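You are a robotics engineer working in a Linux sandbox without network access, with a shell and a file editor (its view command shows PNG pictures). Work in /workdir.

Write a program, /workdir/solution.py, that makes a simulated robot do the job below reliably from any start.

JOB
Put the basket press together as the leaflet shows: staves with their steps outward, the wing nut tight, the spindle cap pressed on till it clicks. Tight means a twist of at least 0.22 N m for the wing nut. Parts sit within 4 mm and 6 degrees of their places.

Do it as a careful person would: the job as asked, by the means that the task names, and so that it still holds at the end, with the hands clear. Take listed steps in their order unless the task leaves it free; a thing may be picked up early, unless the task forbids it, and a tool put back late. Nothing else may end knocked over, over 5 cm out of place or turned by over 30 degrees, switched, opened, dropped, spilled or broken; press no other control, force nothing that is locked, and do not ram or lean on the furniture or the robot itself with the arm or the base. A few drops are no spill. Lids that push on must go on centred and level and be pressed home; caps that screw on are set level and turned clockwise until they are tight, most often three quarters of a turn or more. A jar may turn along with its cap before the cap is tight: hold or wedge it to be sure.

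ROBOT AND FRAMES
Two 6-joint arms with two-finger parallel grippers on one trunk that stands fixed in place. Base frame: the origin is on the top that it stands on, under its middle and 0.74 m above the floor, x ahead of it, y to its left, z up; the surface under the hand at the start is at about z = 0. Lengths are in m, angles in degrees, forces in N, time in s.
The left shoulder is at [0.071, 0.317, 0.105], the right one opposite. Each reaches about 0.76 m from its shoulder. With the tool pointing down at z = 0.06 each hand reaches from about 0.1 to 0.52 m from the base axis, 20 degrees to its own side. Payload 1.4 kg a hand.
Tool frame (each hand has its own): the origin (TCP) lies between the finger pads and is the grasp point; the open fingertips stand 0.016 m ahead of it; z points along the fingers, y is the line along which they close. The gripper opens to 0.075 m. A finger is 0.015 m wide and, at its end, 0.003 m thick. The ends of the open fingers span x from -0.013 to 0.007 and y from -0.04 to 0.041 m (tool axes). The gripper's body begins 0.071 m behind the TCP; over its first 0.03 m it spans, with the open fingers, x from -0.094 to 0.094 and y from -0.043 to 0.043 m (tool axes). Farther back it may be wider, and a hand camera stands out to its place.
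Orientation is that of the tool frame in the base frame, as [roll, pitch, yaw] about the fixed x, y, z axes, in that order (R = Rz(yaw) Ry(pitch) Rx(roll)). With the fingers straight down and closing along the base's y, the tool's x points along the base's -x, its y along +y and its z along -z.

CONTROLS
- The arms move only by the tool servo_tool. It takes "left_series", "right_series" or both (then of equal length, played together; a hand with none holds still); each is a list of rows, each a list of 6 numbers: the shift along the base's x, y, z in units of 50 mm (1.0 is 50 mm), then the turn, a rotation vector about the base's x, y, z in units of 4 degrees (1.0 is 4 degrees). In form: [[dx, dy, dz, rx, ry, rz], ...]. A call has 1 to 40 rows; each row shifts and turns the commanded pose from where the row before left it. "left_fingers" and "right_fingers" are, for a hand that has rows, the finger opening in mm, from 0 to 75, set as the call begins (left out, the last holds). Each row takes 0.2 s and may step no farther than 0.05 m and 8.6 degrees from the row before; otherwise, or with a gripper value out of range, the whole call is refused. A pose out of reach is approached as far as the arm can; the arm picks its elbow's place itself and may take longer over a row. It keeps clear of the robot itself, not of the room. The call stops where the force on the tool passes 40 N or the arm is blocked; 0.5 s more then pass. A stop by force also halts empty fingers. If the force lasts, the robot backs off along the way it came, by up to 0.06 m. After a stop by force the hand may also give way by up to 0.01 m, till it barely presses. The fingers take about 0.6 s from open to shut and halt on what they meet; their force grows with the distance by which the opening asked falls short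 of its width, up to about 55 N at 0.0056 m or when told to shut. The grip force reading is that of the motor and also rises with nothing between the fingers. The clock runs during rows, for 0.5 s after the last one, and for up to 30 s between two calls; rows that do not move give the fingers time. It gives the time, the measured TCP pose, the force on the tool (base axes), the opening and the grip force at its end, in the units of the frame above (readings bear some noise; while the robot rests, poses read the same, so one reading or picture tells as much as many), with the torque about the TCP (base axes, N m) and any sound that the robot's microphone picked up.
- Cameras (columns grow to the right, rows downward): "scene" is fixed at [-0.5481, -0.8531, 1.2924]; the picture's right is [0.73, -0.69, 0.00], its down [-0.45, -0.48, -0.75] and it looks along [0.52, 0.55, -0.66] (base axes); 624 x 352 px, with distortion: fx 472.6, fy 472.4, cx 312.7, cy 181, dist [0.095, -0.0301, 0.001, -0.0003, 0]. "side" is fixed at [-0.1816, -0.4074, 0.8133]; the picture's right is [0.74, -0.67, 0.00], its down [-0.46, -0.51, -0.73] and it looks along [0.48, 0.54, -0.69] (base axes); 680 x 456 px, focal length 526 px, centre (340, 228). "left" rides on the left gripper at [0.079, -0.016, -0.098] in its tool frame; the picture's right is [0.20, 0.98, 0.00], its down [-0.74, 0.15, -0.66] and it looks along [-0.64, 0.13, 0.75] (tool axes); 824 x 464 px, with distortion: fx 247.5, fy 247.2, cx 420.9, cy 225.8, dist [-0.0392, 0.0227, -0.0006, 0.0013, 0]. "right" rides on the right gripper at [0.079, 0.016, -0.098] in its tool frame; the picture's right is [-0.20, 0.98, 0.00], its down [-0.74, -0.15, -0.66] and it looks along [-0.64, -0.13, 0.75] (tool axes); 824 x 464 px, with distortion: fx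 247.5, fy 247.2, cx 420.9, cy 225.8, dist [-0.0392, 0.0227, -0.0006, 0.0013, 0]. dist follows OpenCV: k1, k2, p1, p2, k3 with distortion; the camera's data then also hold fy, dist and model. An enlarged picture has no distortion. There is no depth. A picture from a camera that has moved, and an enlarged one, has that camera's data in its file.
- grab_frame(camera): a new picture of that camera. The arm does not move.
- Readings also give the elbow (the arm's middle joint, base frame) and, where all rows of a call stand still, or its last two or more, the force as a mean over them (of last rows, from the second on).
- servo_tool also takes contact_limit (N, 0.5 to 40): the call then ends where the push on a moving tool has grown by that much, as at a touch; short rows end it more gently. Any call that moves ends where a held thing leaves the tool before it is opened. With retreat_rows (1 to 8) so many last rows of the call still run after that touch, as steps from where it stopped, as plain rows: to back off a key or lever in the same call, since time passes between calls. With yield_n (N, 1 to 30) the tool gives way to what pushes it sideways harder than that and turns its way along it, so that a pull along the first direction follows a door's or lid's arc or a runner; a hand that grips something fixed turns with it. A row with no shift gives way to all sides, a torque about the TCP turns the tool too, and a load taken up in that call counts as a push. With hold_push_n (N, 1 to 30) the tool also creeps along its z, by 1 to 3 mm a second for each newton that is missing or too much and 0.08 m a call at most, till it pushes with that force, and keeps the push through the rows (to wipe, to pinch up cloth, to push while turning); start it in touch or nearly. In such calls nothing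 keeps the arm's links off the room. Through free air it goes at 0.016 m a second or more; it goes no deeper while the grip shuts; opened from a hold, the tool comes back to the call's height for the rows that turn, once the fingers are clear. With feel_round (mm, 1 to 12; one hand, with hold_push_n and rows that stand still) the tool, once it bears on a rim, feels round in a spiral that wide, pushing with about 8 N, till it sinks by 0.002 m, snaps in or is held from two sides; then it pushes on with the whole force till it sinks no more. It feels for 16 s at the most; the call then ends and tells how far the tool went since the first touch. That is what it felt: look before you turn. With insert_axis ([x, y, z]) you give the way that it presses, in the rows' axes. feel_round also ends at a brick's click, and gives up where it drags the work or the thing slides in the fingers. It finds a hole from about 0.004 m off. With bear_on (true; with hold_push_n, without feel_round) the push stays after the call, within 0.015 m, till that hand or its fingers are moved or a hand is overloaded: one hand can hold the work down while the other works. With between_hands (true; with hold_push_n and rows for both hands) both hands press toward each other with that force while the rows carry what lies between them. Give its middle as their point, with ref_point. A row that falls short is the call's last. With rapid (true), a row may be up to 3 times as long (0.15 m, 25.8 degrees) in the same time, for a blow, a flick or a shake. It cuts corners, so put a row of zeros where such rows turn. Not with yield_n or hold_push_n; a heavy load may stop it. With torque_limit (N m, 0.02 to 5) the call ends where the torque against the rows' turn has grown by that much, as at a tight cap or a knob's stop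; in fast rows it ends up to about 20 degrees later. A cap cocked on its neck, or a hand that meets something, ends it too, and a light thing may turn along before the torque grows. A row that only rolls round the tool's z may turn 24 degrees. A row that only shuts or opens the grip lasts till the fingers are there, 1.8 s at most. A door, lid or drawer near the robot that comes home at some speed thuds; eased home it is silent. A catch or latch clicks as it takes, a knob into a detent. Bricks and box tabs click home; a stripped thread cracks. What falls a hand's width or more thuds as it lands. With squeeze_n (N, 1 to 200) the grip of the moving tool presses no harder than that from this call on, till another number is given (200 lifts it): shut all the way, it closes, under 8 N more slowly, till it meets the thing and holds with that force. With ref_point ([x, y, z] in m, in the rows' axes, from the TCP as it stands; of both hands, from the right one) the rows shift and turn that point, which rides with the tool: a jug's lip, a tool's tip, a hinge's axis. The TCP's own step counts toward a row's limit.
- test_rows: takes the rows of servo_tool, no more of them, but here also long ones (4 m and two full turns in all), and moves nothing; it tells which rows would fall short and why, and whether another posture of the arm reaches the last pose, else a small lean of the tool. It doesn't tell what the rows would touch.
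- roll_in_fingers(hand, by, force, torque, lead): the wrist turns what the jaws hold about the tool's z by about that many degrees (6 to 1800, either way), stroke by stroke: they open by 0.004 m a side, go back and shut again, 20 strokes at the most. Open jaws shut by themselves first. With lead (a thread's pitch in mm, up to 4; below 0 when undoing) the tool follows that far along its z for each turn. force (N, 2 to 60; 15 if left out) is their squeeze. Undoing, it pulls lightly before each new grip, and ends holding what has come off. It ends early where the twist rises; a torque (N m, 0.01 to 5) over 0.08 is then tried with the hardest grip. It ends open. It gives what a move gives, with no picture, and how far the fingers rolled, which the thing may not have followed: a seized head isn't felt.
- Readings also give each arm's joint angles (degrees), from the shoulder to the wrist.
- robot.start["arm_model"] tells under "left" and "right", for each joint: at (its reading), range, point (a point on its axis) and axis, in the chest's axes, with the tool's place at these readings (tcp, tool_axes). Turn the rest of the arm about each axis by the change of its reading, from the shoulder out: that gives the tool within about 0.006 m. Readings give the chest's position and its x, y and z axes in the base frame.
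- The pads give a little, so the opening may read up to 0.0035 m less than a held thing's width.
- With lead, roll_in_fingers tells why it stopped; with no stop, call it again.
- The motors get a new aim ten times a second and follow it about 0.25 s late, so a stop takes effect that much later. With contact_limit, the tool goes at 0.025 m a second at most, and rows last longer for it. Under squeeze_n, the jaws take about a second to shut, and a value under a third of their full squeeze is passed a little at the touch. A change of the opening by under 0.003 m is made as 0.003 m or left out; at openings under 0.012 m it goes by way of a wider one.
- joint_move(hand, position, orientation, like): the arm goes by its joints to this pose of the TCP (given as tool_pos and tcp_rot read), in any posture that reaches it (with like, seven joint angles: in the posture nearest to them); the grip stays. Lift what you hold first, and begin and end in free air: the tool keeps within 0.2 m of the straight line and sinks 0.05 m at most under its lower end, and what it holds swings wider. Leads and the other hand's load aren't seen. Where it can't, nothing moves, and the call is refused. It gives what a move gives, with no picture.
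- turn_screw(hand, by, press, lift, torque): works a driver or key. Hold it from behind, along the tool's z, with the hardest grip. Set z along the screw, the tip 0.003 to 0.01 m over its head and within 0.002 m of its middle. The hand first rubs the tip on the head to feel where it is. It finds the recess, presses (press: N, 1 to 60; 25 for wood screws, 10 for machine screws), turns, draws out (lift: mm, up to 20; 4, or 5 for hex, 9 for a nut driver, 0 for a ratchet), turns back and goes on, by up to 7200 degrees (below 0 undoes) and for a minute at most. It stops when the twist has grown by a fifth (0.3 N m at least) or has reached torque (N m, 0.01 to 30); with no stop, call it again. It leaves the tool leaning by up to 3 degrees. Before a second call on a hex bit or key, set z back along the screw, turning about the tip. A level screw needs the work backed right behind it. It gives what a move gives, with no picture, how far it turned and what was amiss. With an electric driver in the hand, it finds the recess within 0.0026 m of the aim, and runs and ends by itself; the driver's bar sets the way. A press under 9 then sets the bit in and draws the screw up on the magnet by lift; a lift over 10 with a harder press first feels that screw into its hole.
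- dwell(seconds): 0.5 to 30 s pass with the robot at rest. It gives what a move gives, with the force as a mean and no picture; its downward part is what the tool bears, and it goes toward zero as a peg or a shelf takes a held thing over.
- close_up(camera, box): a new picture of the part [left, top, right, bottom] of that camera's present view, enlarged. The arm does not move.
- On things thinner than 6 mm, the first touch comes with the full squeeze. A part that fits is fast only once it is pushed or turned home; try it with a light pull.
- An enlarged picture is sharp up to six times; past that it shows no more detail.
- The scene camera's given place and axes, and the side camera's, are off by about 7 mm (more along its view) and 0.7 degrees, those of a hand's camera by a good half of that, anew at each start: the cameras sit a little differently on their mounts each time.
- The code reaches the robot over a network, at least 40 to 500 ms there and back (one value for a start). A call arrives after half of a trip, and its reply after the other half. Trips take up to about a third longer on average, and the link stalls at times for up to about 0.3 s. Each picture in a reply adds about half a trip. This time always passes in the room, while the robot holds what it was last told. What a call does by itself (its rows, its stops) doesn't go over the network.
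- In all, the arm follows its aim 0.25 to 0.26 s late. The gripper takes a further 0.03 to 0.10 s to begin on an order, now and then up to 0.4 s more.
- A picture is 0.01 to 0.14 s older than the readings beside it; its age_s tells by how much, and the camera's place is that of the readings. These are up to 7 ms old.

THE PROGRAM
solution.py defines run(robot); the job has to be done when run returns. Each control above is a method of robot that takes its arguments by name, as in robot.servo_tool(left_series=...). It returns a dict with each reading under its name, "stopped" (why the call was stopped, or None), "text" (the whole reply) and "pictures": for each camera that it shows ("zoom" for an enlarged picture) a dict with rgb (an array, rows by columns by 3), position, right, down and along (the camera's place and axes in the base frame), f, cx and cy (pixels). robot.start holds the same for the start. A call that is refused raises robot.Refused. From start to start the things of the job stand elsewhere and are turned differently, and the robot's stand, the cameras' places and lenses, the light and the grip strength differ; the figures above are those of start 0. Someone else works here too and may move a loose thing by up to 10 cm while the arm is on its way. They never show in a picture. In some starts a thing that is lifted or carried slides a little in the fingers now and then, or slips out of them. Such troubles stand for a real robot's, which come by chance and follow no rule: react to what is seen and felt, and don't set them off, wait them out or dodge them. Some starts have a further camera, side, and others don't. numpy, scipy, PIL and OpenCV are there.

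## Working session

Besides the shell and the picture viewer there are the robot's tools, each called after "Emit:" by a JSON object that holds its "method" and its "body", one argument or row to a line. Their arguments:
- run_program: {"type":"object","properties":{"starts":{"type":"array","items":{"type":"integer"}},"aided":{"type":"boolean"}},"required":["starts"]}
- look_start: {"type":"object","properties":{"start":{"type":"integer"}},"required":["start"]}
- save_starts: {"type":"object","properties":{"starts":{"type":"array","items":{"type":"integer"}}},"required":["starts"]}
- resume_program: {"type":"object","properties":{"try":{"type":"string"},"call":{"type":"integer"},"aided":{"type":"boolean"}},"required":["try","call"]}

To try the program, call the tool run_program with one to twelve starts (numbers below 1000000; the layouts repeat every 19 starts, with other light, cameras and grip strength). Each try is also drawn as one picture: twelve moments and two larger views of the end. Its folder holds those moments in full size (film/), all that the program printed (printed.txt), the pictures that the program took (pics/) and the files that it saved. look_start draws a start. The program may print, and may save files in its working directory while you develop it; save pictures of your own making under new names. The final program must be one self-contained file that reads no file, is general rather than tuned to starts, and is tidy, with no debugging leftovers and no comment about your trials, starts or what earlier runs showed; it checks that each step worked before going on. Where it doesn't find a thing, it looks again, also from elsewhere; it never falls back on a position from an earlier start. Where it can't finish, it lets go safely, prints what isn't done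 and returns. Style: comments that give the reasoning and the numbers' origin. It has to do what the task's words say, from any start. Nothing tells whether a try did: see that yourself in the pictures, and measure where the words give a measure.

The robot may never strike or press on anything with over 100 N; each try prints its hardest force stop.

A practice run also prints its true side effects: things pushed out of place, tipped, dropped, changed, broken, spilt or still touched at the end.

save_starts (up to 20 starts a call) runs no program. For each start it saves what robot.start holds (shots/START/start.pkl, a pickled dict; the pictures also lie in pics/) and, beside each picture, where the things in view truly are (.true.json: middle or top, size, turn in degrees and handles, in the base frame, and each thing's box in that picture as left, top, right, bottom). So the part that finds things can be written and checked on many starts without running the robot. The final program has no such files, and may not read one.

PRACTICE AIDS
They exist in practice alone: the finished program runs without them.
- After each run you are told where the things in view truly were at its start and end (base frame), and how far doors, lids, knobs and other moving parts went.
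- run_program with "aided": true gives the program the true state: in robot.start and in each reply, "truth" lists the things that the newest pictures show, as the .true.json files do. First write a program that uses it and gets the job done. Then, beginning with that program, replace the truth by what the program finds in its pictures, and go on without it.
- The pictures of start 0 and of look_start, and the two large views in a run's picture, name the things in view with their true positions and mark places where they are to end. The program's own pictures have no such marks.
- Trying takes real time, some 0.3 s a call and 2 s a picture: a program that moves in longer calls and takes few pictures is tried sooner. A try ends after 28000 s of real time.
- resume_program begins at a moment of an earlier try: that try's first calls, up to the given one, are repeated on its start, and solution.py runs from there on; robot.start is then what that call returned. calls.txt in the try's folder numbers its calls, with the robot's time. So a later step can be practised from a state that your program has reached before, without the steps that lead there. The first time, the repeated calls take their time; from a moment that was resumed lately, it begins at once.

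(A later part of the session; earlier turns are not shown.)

```bash
cd /workdir; grep -v '^$' runs/025_start0/printed.txt | cut -c1-150
```

```text
[608 0s] plan wing nut left lean 45 strain 0.9 drop 0 yaws 81 -27
  gripped wing nut 23.4 [ 0.34  0.4  -0.46 -0.1  -0.15  0.14]
  look 0.6 0.69 hand [ 0.23  2.09 -0.42 -0.22  0.03  0.06] load [-1.9  -0.38  0.07  0.87 -0.38 -0.95]
  error [  4.21 -10.11 -16.45  -0.85  -0.48  -0.22]
  look 0.58 0.65 hand [ 0.21  1.11 -0.42 -0.12  0.04  0.04] load [-1.09  0.3   0.21  1.12  0.2   0.49]
  error [ 1.14  0.02 -0.05 -0.94  0.26 -0.39]
  look 0.58 0.66 hand [ 0.17  1.44 -0.44 -0.15  0.03  0.06] load [ 0.52 -0.37 -0.12 -1.07  0.12 -0.18]
  error [ 0.31  0.04 -0.11  0.98 -0.36  0.27]
  look 0.57 0.62 hand [-0.16  0.46 -0.63 -0.1   0.04  0.04] load [-0.53 -0.05  0.09 -0.03  0.71  0.22]
  error [ 0.14  0.54 -0.93 -0.31 -0.88 -0.33]
  down 8.0 [ 1.92 -0.99  6.32 -0.78 -1.26  0.17] [-0.1  0.  -0.3]
  feel [ 2.36 -2.26  5.55 -0.72 -1.17 -0.13] [ 1.1 -0.3  0.8]
  feel [ 2.3  -2.04  5.59 -0.69 -0.97 -0.2 ] [-0.4 -0.3  1.2]
  feel [ 2.87 -2.26  5.54 -0.85 -1.11 -0.08] [-1.   0.  -0.5]
  left 25.4
  look 0.56 0.65 hand [ 0.23  0.34 -0.44 -0.09  0.05  0.04] load [-0.39 -0.17  0.   -0.43  0.18 -0.33]
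  error [ 1.87 -0.42  0.41  0.29 -0.51  0.6 ]
  look 0.58 0.64 hand [ 0.16  1.26 -0.32 -0.17  0.04  0.07] load [ 0.94  0.27 -0.09  0.48 -0.75 -0.01]
  error [-1.87 -1.47 -0.4  -0.1   0.98 -0.12]
  look 0.57 0.64 hand [ 0.18  1.16 -0.37 -0.11  0.04  0.04] load [-0.53  0.28  0.17  0.87 -0.22  0.4 ]
  error [-0.32 -1.04 -0.01 -0.6   0.61 -0.4 ]
  down 8.0 [-0.45  0.3   3.12  0.11 -0.16  0.16] [ 0.6 -0.9  0.1]
  feel [-0.77  0.62 -0.32  0.24  0.23 -0.12] [-0.8 -0.1 -1.1]
  down 18.4 [-1.26 -0.1   1.48  0.02 -0.01  0.02] [-0.4 -0.6 -0.3]
  down 26.4 [-1.85  0.3   1.6   0.08 -0.04  0.09] [ 0.  -0.5 -0.5]
  down 31.7 [-1.67  0.73  5.78 -0.02 -0.44  0.06] [-0.7  2.   2.6]
  left 1.0
saved nuton 644
  turn 15.0 [-0.27  1.26  2.15 -0.4  -0.28  0.5 ] [-0.5 -0.2 -2.2] -0.01 z 167.0
  turn 30.0 [ 0.2   1.55  1.65 -0.15 -0.32  0.94] [-0.6  0.4 -1.4] 0.03 z 166.4
  turn 45.0 [ 0.33  1.37  1.42 -0.07  0.12  0.57] [-0.7 -0.3 -1.2] 0.0 z 166.0
[-0.   -0.   -0.   -0.   -0.    0.04] [ -1.53  -0.29 164.67   0.09  -0.29 -66.03]
saved nut 652
[652 1656s] plan wing nut left lean 45 strain -11.7 drop 0 yaws -69 -69
0.057 110
  gripped wing nut 57.3 [-0.29  0.56 -0.58  0.09 -0.1   0.12]
  turn 15.0 [ 0.31  1.32  1.66  0.11 -0.1   0.97] [ 0.5 -0.4  0.9] 0.05 z 164.9
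  turn 30.0 [ 0.2   1.4   1.8   0.13 -0.1   0.98] [-2.9  0.9  3.1] 0.07 z 164.9
  turn 45.0 [ 0.16  1.4   1.94  0.18 -0.05  0.73] [-0.7  0.7  0.9] 0.05 z 164.9
  turn 60.0 [ 0.17  1.6   1.86  0.03 -0.4   1.07] [ 0.3 -0.4 -0.1] 0.07 z 164.7
  turn 75.0 [ 0.46  2.1   1.47  0.12 -0.38  0.96] [-0.6  1.2  0.5] 0.05 z 164.2
  turn 90.0 [-0.14  1.99  1.24  0.36 -0.19  0.64] [-1.1  0.6 -0.1] 0.05 z 163.8
  turn 105.0 [ 0.25  2.58  0.89  0.7  -0.2   0.38] [-1.  -0.2 -1.4] 0.06 z 163.3
  turn 110.0 [ 0.25  2.78  0.66  0.81 -0.19  0.18] [-0.5  0.2  0.8] 0.05 z 163.0
[-0. -0.  0. -0. -0. -0.] [  -1.99   -0.38  163.73    0.08   -0.28 -176.91]
saved nut 674
[674 1706s] plan wing nut left lean 45 strain -11.5 drop 0 yaws 0 0
0.025 110
  gripped wing nut 24.0 [-0.64  0.49 -0.37  0.16  0.08  0.  ]
  turn 15.0 [-0.41  1.    1.8   0.04 -0.11  0.84] [-0.1 -1.   2.3] 0.07 z 164.2
  turn 30.0 [-0.17  0.92  1.78  0.    0.02  0.91] [0.6 0.1 0.9] 0.04 z 164.1
  turn 45.0 [-0.08  1.05  1.67  0.1  -0.08  0.89] [ 0.4  1.4 -1.5] 0.07 z 163.8
  turn 60.0 [-0.08  1.2   1.7  -0.12 -0.3   1.38] [-0.2  0.4  0.4] 0.06 z 163.8
  turn 75.0 [-0.1   1.75  1.46  0.27  0.08  1.02] [-1.7  0.5  0.8] 0.05 z 163.3
  turn 90.0 [-0.77  1.08  1.11  0.34  0.04  0.9 ] [-1.9  1.4 -0.3] 0.06 z 162.9
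  turn 105.0 [-0.72  1.13  0.86  0.59 -0.15  0.83] [-1.3 -1.  -0.7] -0.0 z 162.5
  turn 110.0 [-0.89  1.68  0.63  0.78 -0.02  0.65] [-0.6  0.7  0.1] 0.01 z 162.2
[-0.    0.    0.   -0.01 -0.01  0.11] [  -1.58    0.54  163.      0.16   -1.07 -100.23]
saved nut 694
[694 1750s] plan wing nut left lean 45 strain -8.7 drop 0 yaws -103 -103
0.057 80
  gripped wing nut 57.0 [-0.46  0.46  0.58 -0.04 -0.02 -0.  ]
  turn 15.0 [ 0.    0.67  2.51  0.1  -0.32  0.81] [0.1 0.5 1.7] 0.01 z 165.0
  turn 30.0 [ 0.02  1.63  2.54 -0.08 -0.59  1.14] [-1.4 -0.3  0. ] 0.07 z 164.9
  turn 45.0 [ 0.13  1.94  2.48 -0.11 -0.71  1.15] [-0.5  0.2  0.1] 0.06 z 164.7
  turn 60.0 [ 0.19  2.23  1.75  0.18 -0.43  1.09] [-1.4  0.1 -0.7] 0.07 z 163.8
  turn 75.0 [-0.27  1.84  1.6   0.27 -0.43  0.87] [-1.2  0.8  0.8] 0.06 z 163.5
  turn 80.0 [-0.3   1.96  1.47  0.25 -0.44  0.63] [-0.9 -0.3  0.3] 0.03 z 163.3
[-0.    0.   -0.   -0.    0.   -0.02] [  -1.92    0.62  162.93   -0.26   -0.29 -179.72]
saved nut 712
[712 1788s] plan wing nut left lean 45 strain -10.6 drop 0 yaws -3 -3
0.025 100
  gripped wing nut 24.0 [ 0.48  0.7  -0.57  0.07 -0.12  0.1 ]
  turn 15.0 [ 0.18  0.52  1.69 -0.2  -0.63  1.07] [ 0.9  0.2 -0.2] 0.05 z 163.6
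  turn 30.0 [ 0.76  0.82  1.49 -0.04 -0.29  1.23] [-0.2  0.7  1.4] 0.06 z 163.2
  turn 45.0 [0.41 0.25 1.58 0.04 0.   1.25] [-0.5  0.   2.2] 0.02 z 163.1
  turn 60.0 [ 0.51  0.86  1.55 -0.17 -0.24  1.23] [-0.4  0.3 -0.5] 0.04 z 163.0
  turn 75.0 [ 0.29  1.31  1.32  0.12 -0.02  1.19] [-1.1 -0.3  0.3] 0.07 z 162.6
  turn 90.0 [ 0.    1.16  1.01  0.18 -0.05  1.23] [-1.4 -0.4  0.2] 0.07 z 162.2
  turn 100.0 [-0.61  0.66  0.62  0.27 -0.02  0.42] [-1.7 -0.3  0.4] 0.06 z 161.7
[-0.   0.   0.   0.  -0.   0.1] [ -1.74   2.14 163.29   0.33  -0.04 -92.5 ]
saved nut 731
[731 1830s] plan wing nut left lean 45 strain -9.7 drop 0 yaws -96 -96
0.057 90
  gripped wing nut 57.0 [-0.47  0.81  0.45  0.29 -0.13  0.22]
  turn 15.0 [-0.05  1.45  2.4   0.09 -0.23  0.91] [-1.1  0.8  2.8] 0.04 z 164.5
  turn 30.0 [ 0.01  1.72  2.48  0.1  -0.24  1.  ] [ 0.9 -0.4  0. ] 0.02 z 164.4
  turn 45.0 [ 0.3   2.43  2.55 -0.03 -0.43  1.05] [-1.5 -0.3  0.2] 0.09 z 164.4
  turn 60.0 [ 0.34  2.59  2.26  0.06 -0.3   0.89] [-1.5  0.   0.5] 0.09 z 164.0
  turn 75.0 [-0.2   2.24  1.7   0.13 -0.23  1.02] [-0.7  1.  -0.3] 0.04 z 163.3
  turn 90.0 [-0.42  2.33  1.68  0.5  -0.22  0.87] [ 0.1 -0.8  0.6] 0.05 z 163.1
[-0.    0.   -0.   -0.    0.   -0.02] [ -2.14   0.62 162.27   0.18   0.37 176.73]
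saved nut 750
[750 1871s] plan wing nut left lean 45 strain -10.6 drop 0 yaws -6 -6
0.025 100
  gripped wing nut 24.0 [-0.19  0.6   0.58  0.4  -0.17  0.02]
  turn 15.0 [ 0.03  0.97  2.66 -0.03 -0.26  0.77] [-2.3  1.2  3. ] 0.05 z 163.9
  turn 30.0 [ 0.09  0.95  2.87 -0.23 -0.2   0.97] [ 0.5 -0.8  1.3] 0.04 z 164.0
  turn 45.0 [ 0.06  1.18  2.75 -0.42 -0.33  0.77] [ 0.  -1.3  0.5] 0.06 z 163.8
  turn 60.0 [ 0.03  1.36  2.52 -0.35 -0.33  0.73] [-1.2 -0.5  0.5] 0.04 z 163.4
  turn 75.0 [ 0.17  1.58  2.17  0.08 -0.03  1.  ] [-1.8 -0.8  0.1] 0.06 z 162.9
  turn 90.0 [-0.37  1.58  1.85  0.26  0.03  0.77] [ 0.2 -1.1  0.5] -0.04 z 162.4
  turn 100.0 [-0.72  1.21  1.54  0.12  0.13  0.12] [-1.4  0.2 -0.1] -0.01 z 162.1
[-0.    0.    0.   -0.   -0.01  0.09] [ -1.6    1.91 162.34   0.3   -0.38 -97.92]
saved nut 769
[769 1912s] plan wing nut left lean 45 strain -8.7 drop 0 yaws -101 -101
0.057 80
  gripped wing nut 57.3 [ 0.05  0.67 -0.02  0.17  0.17  0.12]
  turn 15.0 [-0.24  0.42  1.72 -0.01 -0.39  0.84] [ 0.9 -1.2 -0.4] 0.01 z 162.8
  turn 30.0 [ 0.33  1.03  1.68 -0.13 -0.48  0.9 ] [-0.6  0.8  0.3] 0.06 z 162.7
  turn 45.0 [ 0.16  1.24  1.63 -0.19 -0.57  1.05] [-1.5  0.8  0.6] 0.07 z 162.5
  turn 60.0 [ 0.46  1.62  1.17 -0.05 -0.39  0.89] [-1.8 -1.  -0.7] 0.05 z 161.9
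  turn 75.0 [-0.42  1.32  0.88  0.35 -0.26  0.53] [-0.3  1.  -0.4] -0.04 z 161.4
  turn 80.0 [-0.38  1.01  0.69  0.37 -0.22  0.01] [-0.5  0.7 -0.1] 0.03 z 161.2
[-0.    0.    0.   -0.    0.   -0.02] [  -2.08    0.1   161.31   -0.01   -0.38 -178.76]
saved nut 787
[787 1951s] plan wing nut left lean 45 strain -11.4 drop 0 yaws -2 -2
0.025 110
  gripped wing nut 24.0 [-0.    1.2   0.15  0.15  0.07  0.13]
  turn 15.0 [ 0.42  1.01  2.31 -0.03 -0.47  0.71] [0.7 0.1 1.5] 0.06 z 162.7
  turn 30.0 [ 0.22  0.34  2.48 -0.07 -0.17  0.65] [-0.6 -0.3 -0.8] 0.05 z 162.7
  turn 45.0 [ 0.43  0.94  2.43 -0.12 -0.07  0.41] [-0.3 -1.4 -0.1] 0.05 z 162.5
  turn 60.0 [ 0.13  1.    2.21 -0.36 -0.4   0.92] [-1.3 -0.1  0.7] 0.05 z 162.2
  turn 75.0 [-0.42  0.69  1.8   0.19 -0.02  0.85] [ 0.4 -0.2 -0.3] -0.01 z 161.6
  turn 90.0 [-0.49  1.39  1.46  0.26  0.03  0.6 ] [-1.  -0.5 -0.5] 0.04 z 161.1
  turn 105.0 [-0.77  1.4   1.22  0.3   0.07  0.45] [-1.8  0.   0.3] 0.08 z 160.7
  turn 110.0 [-1.23  1.15  1.22  0.29  0.12  0.09] [-0.3 -0.9 -1.5] 0.05 z 160.7
  [808] text: left hand out of reach, approached as far as the arm can: row 5 (row 5: joint 4 at its end (1 is at the shoulder); short by 0.008 m and 
[-0.    0.    0.    0.01 -0.02  0.09] [  -1.85    0.46  160.81    1.23   -0.08 -103.85]
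saved nut 810
[810 2004s] plan wing nut left lean 45 strain -8.6 drop 0 yaws -107 -107
0.057 80
  gripped wing nut 57.3 [-0.24  0.9  -0.64  0.17 -0.02  0.19]
  turn 15.0 [-0.23  0.88  1.27  0.15 -0.05  0.9 ] [-0.2 -0.5  2.4] 0.04 z 161.6
  turn 30.0 [-0.26  1.14  1.2   0.03 -0.29  1.01] [-1.6  1.7 -0.4] 0.03 z 161.5
  turn 45.0 [ 0.37  1.97  1.01  0.19 -0.27  1.  ] [-1.2  0.  -1.1] 0.08 z 161.1
  turn 60.0 [ 0.42  2.11  0.49  0.08 -0.3   0.92] [-0.1 -0.9 -0.1] 0.05 z 160.5
  turn 75.0 [ 0.15  1.93  0.25  0.57 -0.21  0.66] [-1.4  1.3  0.9] 0.02 z 160.1
  turn 80.0 [ 0.47  2.46 -0.12  0.57 -0.15  0.33] [-0.5  0.4 -0.1] 0.04 z 159.6
[-0.    0.    0.   -0.01  0.   -0.01] [ -1.5    0.72 159.66   0.21   0.5  176.73]
saved nut 829
[829 2046s] plan wing nut left lean 45 strain -10.5 drop 0 yaws -6 -6
0.025 100
  gripped wing nut 24.0 [-0.6   0.7  -0.94  0.29 -0.1  -0.07]
  turn 15.0 [-0.25  1.04  1.22 -0.11  0.05  1.08] [-0.7 -0.5  0.4] 0.05 z 160.7
  turn 30.0 [-0.19  0.93  1.37 -0.08  0.18  0.75] [ 0.3 -0.2  0.5] 0.03 z 160.8
  turn 45.0 [-0.14  1.41  1.34  0.01 -0.02  1.07] [-0.6 -0.1  0.2] 0.07 z 160.6
  turn 60.0 [0.04 1.68 1.15 0.21 0.11 1.  ] [-1.  -0.2 -0.1] 0.01 z 160.3
  turn 75.0 [-0.17  1.88  0.71  0.29  0.12  0.78] [-0.2 -0.5 -0.6] 0.04 z 159.7
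  turn 90.0 [-0.52  1.86  0.41  0.68  0.18  0.66] [-0.6 -0.9 -0.5] 0.03 z 159.2
  turn 100.0 [-0.83  1.67  0.15  0.86  0.13 -0.1 ] [-0.8 -0.6 -0.6] -0.02 z 158.9
[-0.    0.    0.   -0.01 -0.    0.09] [ -1.99   1.1  160.59  -0.24  -0.51 -98.39]
saved nut 848
[848 2088s] plan wing nut left lean 45 strain -8.7 drop 0 yaws -102 -102
0.057 80
  gripped wing nut 57.3 [-0.46  0.03 -0.07 -0.04  0.02  0.03]
  turn 15.0 [ 0.11  0.36  1.65 -0.04  0.05  0.57] [0.1 0.6 1.4] 0.01 z 161.1
  turn 30.0 [-0.19  0.15  1.63 -0.02 -0.23  0.49] [-0.3  0.1 -0.3] 0.05 z 161.0
  turn 45.0 [ 0.02  1.15  1.22 -0.01 -0.26  0.88] [-0.3 -0.2 -0.6] 0.06 z 160.4
  turn 60.0 [ 0.24  1.42  0.89  0.13 -0.27  0.8 ] [ 1.1 -1.5 -1.6] 0.04 z 160.0
  turn 75.0 [-0.1   1.41  0.7   0.46 -0.16  0.37] [-0.7 -0.6 -1.1] 0.01 z 159.6
  turn 80.0 [-0.11  1.4   0.76  0.57 -0.13  0.07] [ 0.4 -0.3  0.7] 0.04 z 159.6
[-0.    0.    0.   -0.    0.   -0.04] [  -2.13    0.22  159.82   -0.1    -0.28 -178.72]
saved nut 868
[868 2132s] plan wing nut left lean 45 strain -11.4 drop 0 yaws -2 -2
0.025 110
  gripped wing nut 24.0 [-0.46  0.46 -0.73  0.05  0.07 -0.07]
  turn 15.0 [-0.06  0.76  1.44 -0.12 -0.15  0.89] [-0.4  0.3  0.3] 0.05 z 160.5
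  turn 30.0 [ 0.16  0.89  1.5  -0.01 -0.09  0.89] [-0.1  0.1  0.8] 0.04 z 160.4
  turn 45.0 [ 0.12  0.86  1.45 -0.08 -0.14  0.72] [-0.2 -0.2 -0.2] 0.08 z 160.3
  turn 60.0 [-0.16  0.84  1.46 -0.31 -0.5   0.93] [-0.4  0.4  0. ] 0.01 z 160.2
  turn 75.0 [-0.04  1.48  1.    0.04 -0.01  0.85] [-0.3 -1.2 -0.3] 0.06 z 159.5
  turn 90.0 [-0.1   1.5   0.69  0.51  0.1   0.7 ] [-0.5  0.   0.1] 0.05 z 159.1
  turn 105.0 [-0.91  1.01  0.37  0.46  0.13  0.48] [-1.4 -0.3 -0.8] 0.06 z 158.6
  turn 110.0 [-1.01  1.25  0.24  0.53  0.08  0.41] [-1.5  1.  -0.7] 0.0 z 158.5
  [887] text: left hand out of reach, approached as far as the arm can: row 5 (row 5: joint 4 at its end (1 is at the shoulder); short by 0.004 m and 
[-0.    0.    0.    0.02 -0.01  0.1 ] [  -1.31    1.45  159.16    1.33    0.27 -102.63]
saved nut 889
[889 2179s] plan wing nut left lean 45 strain -8.7 drop 0 yaws -106 -106
0.057 80
  gripped wing nut 57.3 [-0.89  0.7   0.38  0.1  -0.25  0.28]
  turn 15.0 [-0.54  1.14  2.6   0.29 -0.08  0.84] [-1.2  1.   2.9] 0.09 z 161.2
  turn 30.0 [-0.56  1.41  2.37  0.07 -0.56  0.58] [-0.1  0.3  0.2] 0.04 z 160.8
  turn 45.0 [-0.42  2.19  2.09  0.26 -0.53  1.  ] [-1.   0.2  0.4] 0.06 z 160.4
  turn 60.0 [-0.01  1.85  1.67  0.41 -0.42  0.63] [-1.5 -0.6  0.2] 0.07 z 159.8
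  turn 75.0 [-0.75  1.91  1.45  0.39 -0.49  0.51] [-1.1  1.5 -1. ] -0.02 z 159.5
  turn 80.0 [-0.49  2.13  1.38  0.28 -0.51  0.16] [-2.3  0.5 -0.7] -0.01 z 159.4
[-0.    0.   -0.   -0.    0.   -0.04] [ -2.18   0.33 159.26   0.08   0.29 178.76]
saved nut 909
[909 2225s] plan wing nut left lean 45 strain -10.5 drop 0 yaws -4 -4
0.025 100
  gripped wing nut 24.0 [ 0.08  0.44 -0.26  0.12  0.04 -0.04]
  turn 15.0 [ 0.43  0.47  1.7  -0.19 -0.31  0.77] [-1.4 -0.3  2.2] 0.06 z 159.9
  turn 30.0 [ 0.42  0.23  1.82 -0.18 -0.12  0.61] [ 0.3 -0.2  1.7] 0.09 z 159.9
  turn 45.0 [ 0.38  0.4   1.79 -0.23 -0.27  0.96] [1.  0.  0.5] 0.02 z 159.7
  turn 60.0 [ 0.18  0.74  1.56 -0.46 -0.45  0.58] [-0.3 -0.6  0.6] 0.06 z 159.4
  turn 75.0 [-0.19  0.68  1.44 -0.26 -0.16  0.67] [-1.2  0.4 -0.2] 0.02 z 159.1
  turn 90.0 [-0.37  1.07  0.99 -0.1  -0.1   0.82] [-1.  -1.1 -1.3] 0.06 z 158.5
  turn 100.0 [-0.8   1.05  0.65  0.32 -0.01  0.39] [-1.5 -0.6 -0.2] 0.07 z 158.1
[-0.    0.    0.    0.01 -0.02  0.1 ] [ -1.74   1.14 158.98   1.49  -0.53 -95.81]
saved nut 928
[928 2266s] plan wing nut left lean 45 strain -9.5 drop 0 yaws -99 -99
0.057 90
  gripped wing nut 57.0 [ 0.11  1.98 -0.07  0.5   0.08  0.37]
  turn 15.0 [ 0.03  2.06  2.03  0.35 -0.35  0.53] [ 0.5 -0.5  0.3] 0.04 z 160.3
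  turn 30.0 [ 0.24  2.45  1.91  0.24 -0.5   0.81] [ 0.  -0.4 -0.2] 0.05 z 160.1
  turn 45.0 [ 0.38  3.14  1.94  0.28 -0.63  1.09] [-0.8  0.2 -0.1] 0.04 z 160.0
  turn 60.0 [ 0.46  3.2   1.67  0.43 -0.53  0.99] [-0.8  0.8 -0.6] 0.01 z 159.5
  turn 75.0 [ 0.62  3.47  1.56  0.69 -0.52  0.68] [-2.1  1.2 -1.2] 0.02 z 159.3
  turn 90.0 [ 0.94  3.87  1.14  0.95 -0.59  0.41] [-3.1  0.  -1.1] -0.0 z 158.7
[-0.    0.   -0.   -0.    0.   -0.01] [ -1.4    1.54 158.47   0.1    0.4  174.96]
saved nut 946
[946 2304s] plan wing nut left lean 45 strain -10.4 drop 0 yaws -8 -8
0.025 100
  gripped wing nut 24.0 [ 0.02  0.74 -0.52  0.24  0.13  0.07]
  turn 15.0 [ 0.67  1.18  1.39 -0.12 -0.28  1.1 ] [-2.7  0.3  0.9] 0.05 z 158.8
  turn 30.0 [ 0.5   0.75  1.6  -0.12 -0.01  1.06] [1.5 0.1 1.5] 0.02 z 158.9
  turn 45.0 [ 0.61  1.4   1.52 -0.27 -0.35  1.1 ] [ 1.1 -1.5 -1.1] 0.05 z 158.7
  turn 60.0 [ 0.38  1.28  1.19 -0.4  -0.46  1.44] [ 0.1  0.5 -0.3] 0.05 z 158.3
  turn 75.0 [ 0.38  1.68  1.13 -0.1  -0.19  0.98] [-0.2 -1.6  0.1] 0.05 z 158.1
  turn 90.0 [-0.03  1.8   0.64  0.13 -0.01  0.83] [-1.1 -1.2 -0.5] 0.06 z 157.4
  turn 100.0 [-0.56  1.63  0.46  0.24 -0.    0.55] [-1.   1.1  0. ] 0.04 z 157.1
[-0.    0.    0.    0.   -0.02  0.07] [  -1.48    0.91  157.96    1.3    -0.68 -100.34]
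saved tight 965
```

```bash
cd /workdir; ls; wc -l src/*.py dev/*.py; cat dev/mk.sh
```

```text
dev
lay.py
pics
runs
shots
solution.py
src
start0
    21 src/0_head.py
   487 src/a_geo.py
   196 src/b_parts.py
   328 src/c_arm.py
   189 src/d_scene.py
   167 src/e_find.py
   120 src/f_plan.py
   185 src/g_handle.py
  1693 dev/core.py
    92 dev/dbg.py
    20 dev/e1.py
    13 dev/e10.py
     5 dev/e11.py
    48 dev/e12.py
    15 dev/e2.py
    20 dev/e3.py
    35 dev/e4.py
    25 dev/e5.py
    14 dev/e6.py
    14 dev/e7.py
    25 dev/e8.py
    26 dev/e9.py
    15 dev/f1.py
    32 dev/f2.py
    29 dev/f3.py
    10 dev/f4.py
    28 dev/f5.py
    18 dev/f6.py
    29 dev/fake.py
    26 dev/g1.py
    42 dev/g2.py
   418 dev/geo.py
    18 dev/kin0.py
    20 dev/lay.py
    88 dev/lib0.py
    21 dev/m1.py
    18 dev/m2.py
    14 dev/mont.py
    57 dev/off.py
    27 dev/p1.py
     9 dev/p2.py
    17 dev/p3.py
    11 dev/p4.py
    30 dev/s1.py
    12 dev/s2.py
    59 dev/shapes.py
    11 dev/t1.py
    11 dev/t2.py
    34 dev/t3.py
    12 dev/t4.py
     9 dev/t5.py
    20 dev/t6.py
    17 dev/t7.py
   103 dev/tools.py
    15 dev/ws.py
  5018 total
#!/bin/bash
# usage: mk.sh [tail.py]  -> builds /workdir/dev/core.py (no tail) and solution.py (with tail)
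cd /workdir; cat src/*.py > dev/core.py; cat dev/core.py "$@" > solution.py
```

```bash
cd /workdir; cat src/0_head.py src/a_geo.py
```

```text
"""Puts the basket press together with two arms and their hand cameras."""

import functools
import math

import cv2
import numpy as np
from scipy.optimize import least_squares, linear_sum_assignment
from scipy.spatial import ConvexHull
from scipy.spatial.distance import cdist
from scipy.spatial.transform import Rotation

MM = 0.001
DEG = math.pi / 180
UP = np.array([0.0, 0.0, 1.0])


class Trouble(Exception):
    """A step did not work; the text says what was seen or felt."""


# ---------------------------------------------------------------------------
# Rigid motions. A pose is a 4 x 4 matrix; lengths are in metres.
# ---------------------------------------------------------------------------

def turn(vector):
    return cv2.Rodrigues(np.asarray(vector, float))[0]


def turn_vector(R):
    return Rotation.from_matrix(R[:3, :3]).as_rotvec()


def pose(R=None, p=(0, 0, 0)):
    T = np.eye(4)
    if R is not None:
        T[:3, :3] = R
    T[:3, 3] = p
    return T


def shift(x=0.0, y=0.0, z=0.0):
    return pose(None, (x, y, z))


def rot_x(degrees):
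    return pose(turn([degrees * DEG, 0, 0]))


def rot_y(degrees):
    return pose(turn([0, degrees * DEG, 0]))


def rot_z(degrees):
    return pose(turn([0, 0, degrees * DEG]))


def inverse(T):
    return pose(T[:3, :3].T, -T[:3, :3].T @ T[:3, 3])


def apply(T, points):
    return np.asarray(points, float) @ T[:3, :3].T + T[:3, 3]


def unit(v):
    v = np.asarray(v, float)
    return v / (np.linalg.norm(v, axis=-1, keepdims=True) + 1e-12)


def yaw_of(T):
    return math.atan2(T[1, 0] - T[0, 1], T[0, 0] + T[1, 1]) / DEG


def tilt_of(T):
    return math.acos(np.clip(T[2, 2], -1, 1)) / DEG


def wrap(degrees, period=360.0):
    return (degrees + period / 2) % period - period / 2


def upright(T):
    """The same place and heading, without any tilt."""
    return shift(*T[:3, 3]) @ rot_z(yaw_of(T))


def about(point, vector):
    """A turn about an axis through this point."""
    return shift(*point) @ pose(turn(vector)) @ shift(*-np.asarray(point))


def blend(A, B, t):
    """The pose a share t of the straight way from A to B."""
    R = turn(t * turn_vector(B[:3, :3] @ A[:3, :3].T)) @ A[:3, :3]
    return pose(R, A[:3, 3] + t * (B[:3, 3] - A[:3, 3]))


def gap(A, B):
    """Shift and turn, in the outer axes, that take pose A to pose B."""
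    return np.r_[B[:3, 3] - A[:3, 3], turn_vector(B[:3, :3] @ A[:3, :3].T)]


def moved(T, step):
    """Pose T after a shift and a turn about its own origin, in the outer axes."""
    return pose(turn(step[3:]) @ T[:3, :3], T[:3, 3] + step[:3])


# ---------------------------------------------------------------------------
# Shapes: the edges a camera can see, and the solids that hide edges.
# ---------------------------------------------------------------------------

def sample_count(length):
    return max(2, int(round(length / (1.5 * MM))))


class Shape:
    """A rigid thing in its own frame. Its builders take millimetres."""

    def __init__(self):
        self.points = np.zeros((0, 3))
        self.tangents = np.zeros((0, 3))
        self.cones = []     # (r0, z0, r1, z1) about z: outlines depend on the eye
        self.hulls = []     # convex solids, as rows [normal, offset]
        self.tubes = []     # (inner r, outer r, z0, z1) about z
        self.blocks = []    # corners around each of these solids

    def _edges(self, points, tangents):
        self.points = np.vstack([self.points, points])
        self.tangents = np.vstack([self.tangents, unit(tangents)])

    def lines(self, corners, closed=False):
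        corners = np.asarray(corners, float) * MM
        for a, b in zip(corners, np.roll(corners, -1, 0) if closed else corners[1:]):
            n = sample_count(np.linalg.norm(b - a))
            t = (np.arange(n)[:, None] + 0.5) / n
            self._edges(a + t * (b - a), np.tile(b - a, (n, 1)))

    def arc(self, r, z, centre=(0, 0), span=math.pi):
        n = sample_count(2 * span * r * MM)
        a = span * ((np.arange(n) + 0.5) * 2 / n - 1)
        self._edges(np.c_[centre[0] + r * np.cos(a), centre[1] + r * np.sin(a), 0 * a + z] * MM,
                    np.c_[-np.sin(a), np.cos(a), 0 * a])

    def lathe(self, profile):
        """Rims and outlines of a turned surface, given as (r, z) pairs."""
        for r, z in profile:
            self.arc(r, z)
        for a, b in zip(profile, profile[1:]):
            if abs(b[1] - a[1]) > 2:
                self.cones.append(np.r_[a, b] * MM)

    def tube(self, inner, outer, z0, z1):
        self.tubes.append(np.array([inner, outer, z0, z1]) * MM)
        self.blocks.append(np.array([(outer * math.cos(a), outer * math.sin(a), z) for z in (z0, z1)
                                     for a in np.arange(16) * math.pi / 8]) * MM)

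    def solid(self, corners):
        corners = np.asarray(corners, float) * MM
        self.hulls.append(np.unique(ConvexHull(corners).equations.round(7), axis=0))
        self.blocks.append(corners)

    def prism(self, near, far, edges=True):
        """A convex solid between two matching outlines."""
        self.solid(np.vstack([near, far]))
        if edges:
            self.lines(near, True)
            self.lines(far, True)
            for a, b in zip(near, far):
                self.lines([a, b])

    def box(self, x, y, z, edges=True):
        ring = [(x[0], y[0]), (x[1], y[0]), (x[1], y[1]), (x[0], y[1])]
        self.prism([(*c, z[0]) for c in ring], [(*c, z[1]) for c in ring], edges)

    def add(self, other, T):
        """Take in the straight edges and convex solids of another shape."""
        self._edges(apply(T, other.points), other.tangents @ T[:3, :3].T)
        self.hulls += [h @ inverse(T) for h in other.hulls]
        self.blocks += [apply(T, block) for block in other.blocks]

    def edges_from(self, eye):
        """Points and tangents of all edges and outlines, for an eye at this place."""
        points, tangents = [self.points], [self.tangents]
        reach, bearing = math.hypot(eye[0], eye[1]), math.atan2(eye[1], eye[0])
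        for r0, z0, r1, z1 in self.cones:
            cosine = (r0 + (r1 - r0) / (z1 - z0) * (eye[2] - z0)) / max(reach, 1e-6)
            n = sample_count(abs(z1 - z0))
            t = (np.arange(n)[:, None] + 0.5) / n
            for side in (-1, 1) if abs(cosine) < 1 else ():
                a = bearing + side * math.acos(cosine)
                low = np.array([r0 * math.cos(a), r0 * math.sin(a), z0])
                high = np.array([r1 * math.cos(a), r1 * math.sin(a), z1])
                points.append(low + t * (high - low))
                tangents.append(np.tile(unit(high - low), (n, 1)))
        return np.vstack(points), np.vstack(tangents)

    def hides(self, eye, points, skin=0.08 * MM):
        """Which points lie behind a solid of this shape, shrunk by skin."""
        hidden = np.zeros(len(points), bool)
        rays = eye - points
        with np.errstate(divide="ignore", invalid="ignore"):
            for hull in self.hulls:
                out = points @ hull[:, :3].T + hull[:, 3] + skin
                rate = rays @ hull[:, :3].T
                t = -out / rate
                enter = np.where(rate < 0, t, 0).max(1)
                leave = np.where(rate >= 0, t, 1).min(1)
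                hidden |= np.maximum(enter, 0) < np.minimum(leave, 1)
            a = (rays[:, :2] ** 2).sum(1) + 1e-12
            b = (rays[:, :2] * points[:, :2]).sum(1) / a
            c = (points[:, :2] ** 2).sum(1)
            for inner, outer, z0, z1 in self.tubes:
                ta = (z0 + skin - points[:, 2]) / rays[:, 2]
                tb = (z1 - skin - points[:, 2]) / rays[:, 2]
                half = np.sqrt(b * b - (c - (outer - skin) ** 2) / a)
                enter = np.maximum(np.maximum(np.minimum(ta, tb), -b - half), 0)
                leave = np.minimum(np.minimum(np.maximum(ta, tb), -b + half), 1)
                half = np.sqrt(b * b - (c - (inner + skin) ** 2) / a)
                in_bore = (inner > 0) & (enter >= -b - half) & (leave <= -b + half)
                hidden |= (enter < leave) & ~in_bore
        return hidden

    def distance(self, points):
        """How far points are from the solids; never more than the truth, below 0 inside."""
        least = np.full(len(points), np.inf)
        for hull in self.hulls:
            least = np.minimum(least, (hull[:, :3] @ points.T + hull[:, 3:]).max(0))
        r, z = np.hypot(points[:, 0], points[:, 1]), points[:, 2]
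        for inner, outer, z0, z1 in self.tubes:
            across = np.maximum(inner - r if inner else -1, r - outer)
            along = np.maximum(z0 - z, z - z1)
            least = np.minimum(least, np.where(np.minimum(across, along) > 0,
                                               np.hypot(across, along), np.maximum(across, along)))
        return least


# ---------------------------------------------------------------------------
# Fitting shapes to the edges in pictures.
# ---------------------------------------------------------------------------

class Link:
    """A pose that a fit may change, with how well it is known beforehand.

    The spread is (x, y, z in mm, then turns about x, y, z in degrees) in the
    link's own axes. A link without a spread stays as it is.
    """

    def __init__(self, T, spread=None):
        self.T = T.copy()
        self.prior = T.copy()
        self.weight = None
        if spread is not None:
            self.weight = np.diag((np.array(spread) * ([MM] * 3 + [DEG] * 3)) ** -2.0)

    def offset(self):
        D = inverse(self.prior) @ self.T
        return np.r_[D[:3, 3], turn_vector(D)]


def chain_pose(chain):
    T = np.eye(4)
    for link in chain:
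        T = T @ link.T
    return T


class Item:
    """A shape placed by a chain of links. One that is not fitted only hides others."""

    def __init__(self, shape, *chain, fitted=True, margin=0.0):
        self.shape, self.chain, self.fitted, self.margin = shape, chain, fitted, margin


class View:
    """A picture, the chain of links that places its camera, and what it shows."""

    def __init__(self, picture, chain, items=()):
        self.picture, self.chain, self.items = picture, chain, list(items)
        self.size = np.array(picture["rgb"].shape[1::-1])
        self.f = picture["f"]
        # On a log scale a dark edge in the shade counts as much as a lit one.
        self.image = np.log(cv2.GaussianBlur(picture["rgb"].astype(np.float32), (0, 0), 0.8) + 25)

    def pixels(self, local):
        """Pixels of points given in the camera's axes."""
        p = self.picture
        depth = np.maximum(local[:, 2], 1e-3)
        x, y = np.clip(local[:, 0] / depth, -3, 3), np.clip(local[:, 1] / depth, -3, 3)
        if "dist" in p:
            k1, k2, p1, p2, k3 = p["dist"]
            r2 = x * x + y * y
            g = np.maximum(1 + r2 * (k1 + r2 * (k2 + r2 * k3)), 0.7)
            x, y = (x * g + 2 * p1 * x * y + p2 * (r2 + 2 * x * x),
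                    y * g + 2 * p2 * x * y + p1 * (r2 + 2 * y * y))
        # Arrays count from the first pixel's middle, the camera data from its corner.
        return np.c_[p["cx"] + p["f"] * x, p["cy"] + p.get("fy", p["f"]) * y] - 0.5

    def project(self, points):
        return self.pixels(apply(inverse(chain_pose(self.chain)), np.atleast_2d(points)))

    def scale(self, point):
        """Pixels to the millimetre at this point."""
        return self.f * MM / apply(inverse(chain_pose(self.chain)), point)[2]

    def traces(self):
        """For each fitted item, the stretches of its edges that this picture shows."""
        camera = chain_pose(self.chain)
        placed = [(item, chain_pose(item.chain)) for item in self.items]
        found = []
        for item, T in placed:
            if not item.fitted:
                continue
            points, tangents = item.shape.edges_from(apply(inverse(T), camera[:3, 3]))
            to_camera = inverse(camera) @ T
            local = apply(to_camera, points)
            at = self.pixels(local)
            along = self.pixels(local + 1.5 * MM * tangents @ to_camera[:3, :3].T) - at
            length = np.linalg.norm(along, axis=1)
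            # Edges seen end on have no direction in the picture.
            keep = (local[:, 2] > 0.02) & (length > 0.35 * MM * self.f / local[:, 2])
            keep &= ((at > 3) & (at < self.size - 4)).all(1)
            index = np.flatnonzero(keep)
            for other, U in placed:
                if len(index):
                    skin = 0.08 * MM if other is item else 0.08 * MM - other.margin
                    inside = inverse(U)
                    index = index[~other.shape.hides(apply(inside, camera[:3, 3]),
                                                     apply(inside @ T, points[index]), skin)]
            if len(index):
                found.append(Trace(self, item, points[index], at[index], along[index]))
        return found


class Trace:
    """Sample points on one item's edges in one view, with the picture's edges near them."""

    def __init__(self, view, item, points, at, along):
        self.view, self.item, self.points, self.at = view, item, points, at
        self.length = np.linalg.norm(along, axis=1)
        self.along = unit(along)
        self.normal = self.along[:, ::-1] * [-1, 1]

    def search(self, radius):
        """Find the edges within radius pixels across each sample."""
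        steps = np.arange(-radius - 2, radius + 3, dtype=np.float32)
        line = self.at[:, None] + steps[None, :, None] * self.normal[:, None]
        profile = 0
        for t in (-2, -1, 0, 1, 2):
            grid = line + (t * np.clip(self.length / 4, 0.5, 1.5))[:, None, None] * self.along[:, None]
            profile = profile + cv2.remap(self.view.image, grid.astype(np.float32), None,
                                          cv2.INTER_LINEAR, borderMode=cv2.BORDER_REPLICATE)
        slope = np.sqrt((((profile[:, 2:] - profile[:, :-2]) / 10) ** 2).mean(2))
        before, here, after = slope[:, :-2], slope[:, 1:-1], slope[:, 2:]
        peak = (here > before) & (here >= after)
        # Grain gives slopes up to about 0.008 a pixel; from 0.04 on an edge is plain.
        over = np.maximum(here - 0.008, 0)
        strength = np.where(peak, over / (over + 0.03), 0)
        place = steps[2:-2] + 0.5 * (before - after) / np.minimum(before - 2 * here + after, -1e-9)
        best = np.argsort(-strength, axis=1)[:, :6]
        self.strength = np.take_along_axis(strength, best, 1)
        self.place = np.take_along_axis(np.where(peak, place, 0), best, 1)

    def match(self, sigma):
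        """Each sample's distance to its likely edge (pixels) and the trust in it."""
        camera = chain_pose(self.view.chain)
        self.world = apply(chain_pose(self.item.chain), self.points)
        self.local = apply(inverse(camera), self.world)
        now = ((self.view.pixels(self.local) - self.at) * self.normal).sum(1)
        away = self.place - now[:, None]
        share = self.strength * np.exp(-0.5 * (away / sigma) ** 2)
        total = share.sum(1)
        self.support = share.max(1)
        return (share * away).sum(1) / (total + 1e-9), total / (total + 0.15)

    def gradient(self):
        """Pixels across each edge for a metre's move of its point, in the outer axes."""
        x, y, z = self.local.T
        g = np.c_[self.normal, -(self.normal[:, 0] * x + self.normal[:, 1] * y) / z]
        return (g * (self.view.f / z)[:, None]) @ chain_pose(self.view.chain)[:3, :3].T

    def rows(self, slots):
        """The same for the steps of all free links."""
        g = self.gradient()
        J = np.zeros((len(g), 6 * len(slots)))
        for chain, sign in ((self.item.chain, 1), (self.view.chain, -1)):
            T = np.eye(4)
            for link in chain:
                T = T @ link.T
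                if link in slots:
                    k = 6 * slots[link]
                    J[:, k:k + 3] += sign * g @ T[:3, :3]
                    J[:, k + 3:k + 6] += sign * np.cross(self.world - T[:3, 3], g) @ T[:3, :3]
        return J

    def scale(self):
        """Pixels to the millimetre."""
        depth = np.median(apply(inverse(chain_pose(self.view.chain)) @ chain_pose(self.item.chain),
                                self.points)[:, 2])
        return self.view.f * MM / depth


class Fit:
    """Moves the free links until the shapes' edges lie on the pictures' edges.

    The search narrows through the given widths (mm on the thing itself).
    """

    def __init__(self, views, widths=(2.0, 1.0, 0.5, 0.25)):
        self.slots = {}
        for view in views:
            for link in [*view.chain, *(k for item in view.items for k in item.chain)]:
                if link.weight is not None:
                    self.slots.setdefault(link, len(self.slots))
        for width in widths:
            self.traces = [trace for view in views for trace in view.traces()]
            for trace in self.traces:
                trace.px_per_mm = trace.scale()
                trace.sigma = float(np.clip(width * trace.px_per_mm, 0.6, 20))
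                trace.search(int(3 * trace.sigma + 2))
            for _ in range(4 if self.slots else 0):
                self.step()
        for trace in self.traces:
            trace.match(max(0.8, 0.3 * trace.px_per_mm))

    def step(self):
        n = 6 * len(self.slots)
        H, b = np.zeros((n, n)), np.zeros(n)
        for link, k in self.slots.items():
            H[6 * k:6 * k + 6, 6 * k:6 * k + 6] = link.weight
            b[6 * k:6 * k + 6] = -link.weight @ link.offset()
        for trace in self.traces:
            away, trust = trace.match(trace.sigma)
            # Neighbouring samples share their errors: some 20 pixels make one measurement.
            w = trust * np.minimum(trace.length, 5) / 20 / trace.sigma ** 2
            J = trace.rows(self.slots)
            H += J.T @ (J * w[:, None])
            b += J.T @ (w * away)
        self.covariance = np.linalg.inv(H)
        change = self.covariance @ b
        for link, k in self.slots.items():
            link.T = link.T @ pose(turn(change[6 * k + 3:6 * k + 6]), change[6 * k:6 * k + 3])

    def seen(self, *items):
        """Millimetres of edge in view, of these items or of all."""
        return 1.5 * sum(len(t.points) for t in self.traces if not items or t.item in items)

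    def score(self, *items):
        """How well edges in view lie on picture edges: 0 not at all, near 1 everywhere."""
        support = [t.support for t in self.traces if not items or t.item in items]
        return float(np.concatenate(support).mean()) if support else 0.0

    def spread(self, link):
        k = 6 * self.slots[link]
        return np.sqrt(np.diag(self.covariance)[k:k + 6]) / ([MM] * 3 + [DEG] * 3)


def best_fit(views, link, starts, widths, *items):
    """Fit from several starting poses of one link, and keep the best."""
    links = {k for view in views for k in [*view.chain, *(k for item in view.items for k in item.chain)]}
    before, best = {k: k.T for k in links}, None
    for start in starts or [link.T]:
        for k in links:
            k.T = before[k]
        link.T = start
        fit = Fit(views, widths)
        if best is None or fit.score(*items) > best.score(*items):
            best, after = fit, {k: k.T for k in links}
    for k in links:
        k.T = after[k]
    return best


def edge_maps(view, blur):
    """How much of an edge there is at each pixel, for eight directions of its normal."""
    gx, gy = (cv2.Sobel(view.image, cv2.CV_32F, *order) / 8 for order in ((1, 0), (0, 1)))
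    maps = []
    for angle in np.arange(8) * math.pi / 8:
        c, s = math.cos(angle), math.sin(angle)
        across, along = (np.sqrt((g ** 2).mean(2)) for g in (gx * c + gy * s, gy * c - gx * s))
        over = np.maximum(across - 2 * along - 0.005, 0)
        maps.append(cv2.GaussianBlur(cv2.dilate(over / (over + 0.03), np.ones((2, 2))), (0, 0), blur))
    return np.array(maps)


def sweep(view, maps, shape, T, offsets, free=None):
    """How well a shape's edges meet the picture's, at pose T shifted by each offset.

    For a wide search, free marks the pixels that count; else what is in view at T counts.
    """
    camera = chain_pose(view.chain)
    eye = apply(inverse(T), camera[:3, 3])
    points, tangents = shape.edges_from(eye)
    pick = np.random.default_rng(0).permutation(len(points))[:500]
    pick = pick[~shape.hides(eye, points[pick])]
    for item in view.items if free is None else ():
        if not item.fitted:
            inside = inverse(chain_pose(item.chain))
            pick = pick[~item.shape.hides(apply(inside, camera[:3, 3]), apply(inside @ T, points[pick]))]
    pick = pick[:140]
    local = apply(inverse(camera) @ T, points[pick])
    along = view.pixels(local + MM * tangents[pick] @ (inverse(camera) @ T)[:3, :3].T) - view.pixels(local)
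    direction = np.round(np.arctan2(along[:, 0], -along[:, 1]) * 8 / math.pi).astype(int) % 8
    shifted = (local + (offsets @ camera[:3, :3])[:, None]).astype(np.float32)
    at = np.round(view.pixels(shifted.reshape(-1, 3))).reshape(len(offsets), len(pick), 2)
    u, v = np.clip(at, 0, view.size - 1).astype(int).transpose(2, 0, 1)
    counts = (u == at[..., 0]) & (v == at[..., 1]) & (True if free is None else free[v, u])
    return (maps[direction, v, u] * counts).sum(1) / np.maximum(counts.sum(1), 0.7 * len(pick) + 1)
```

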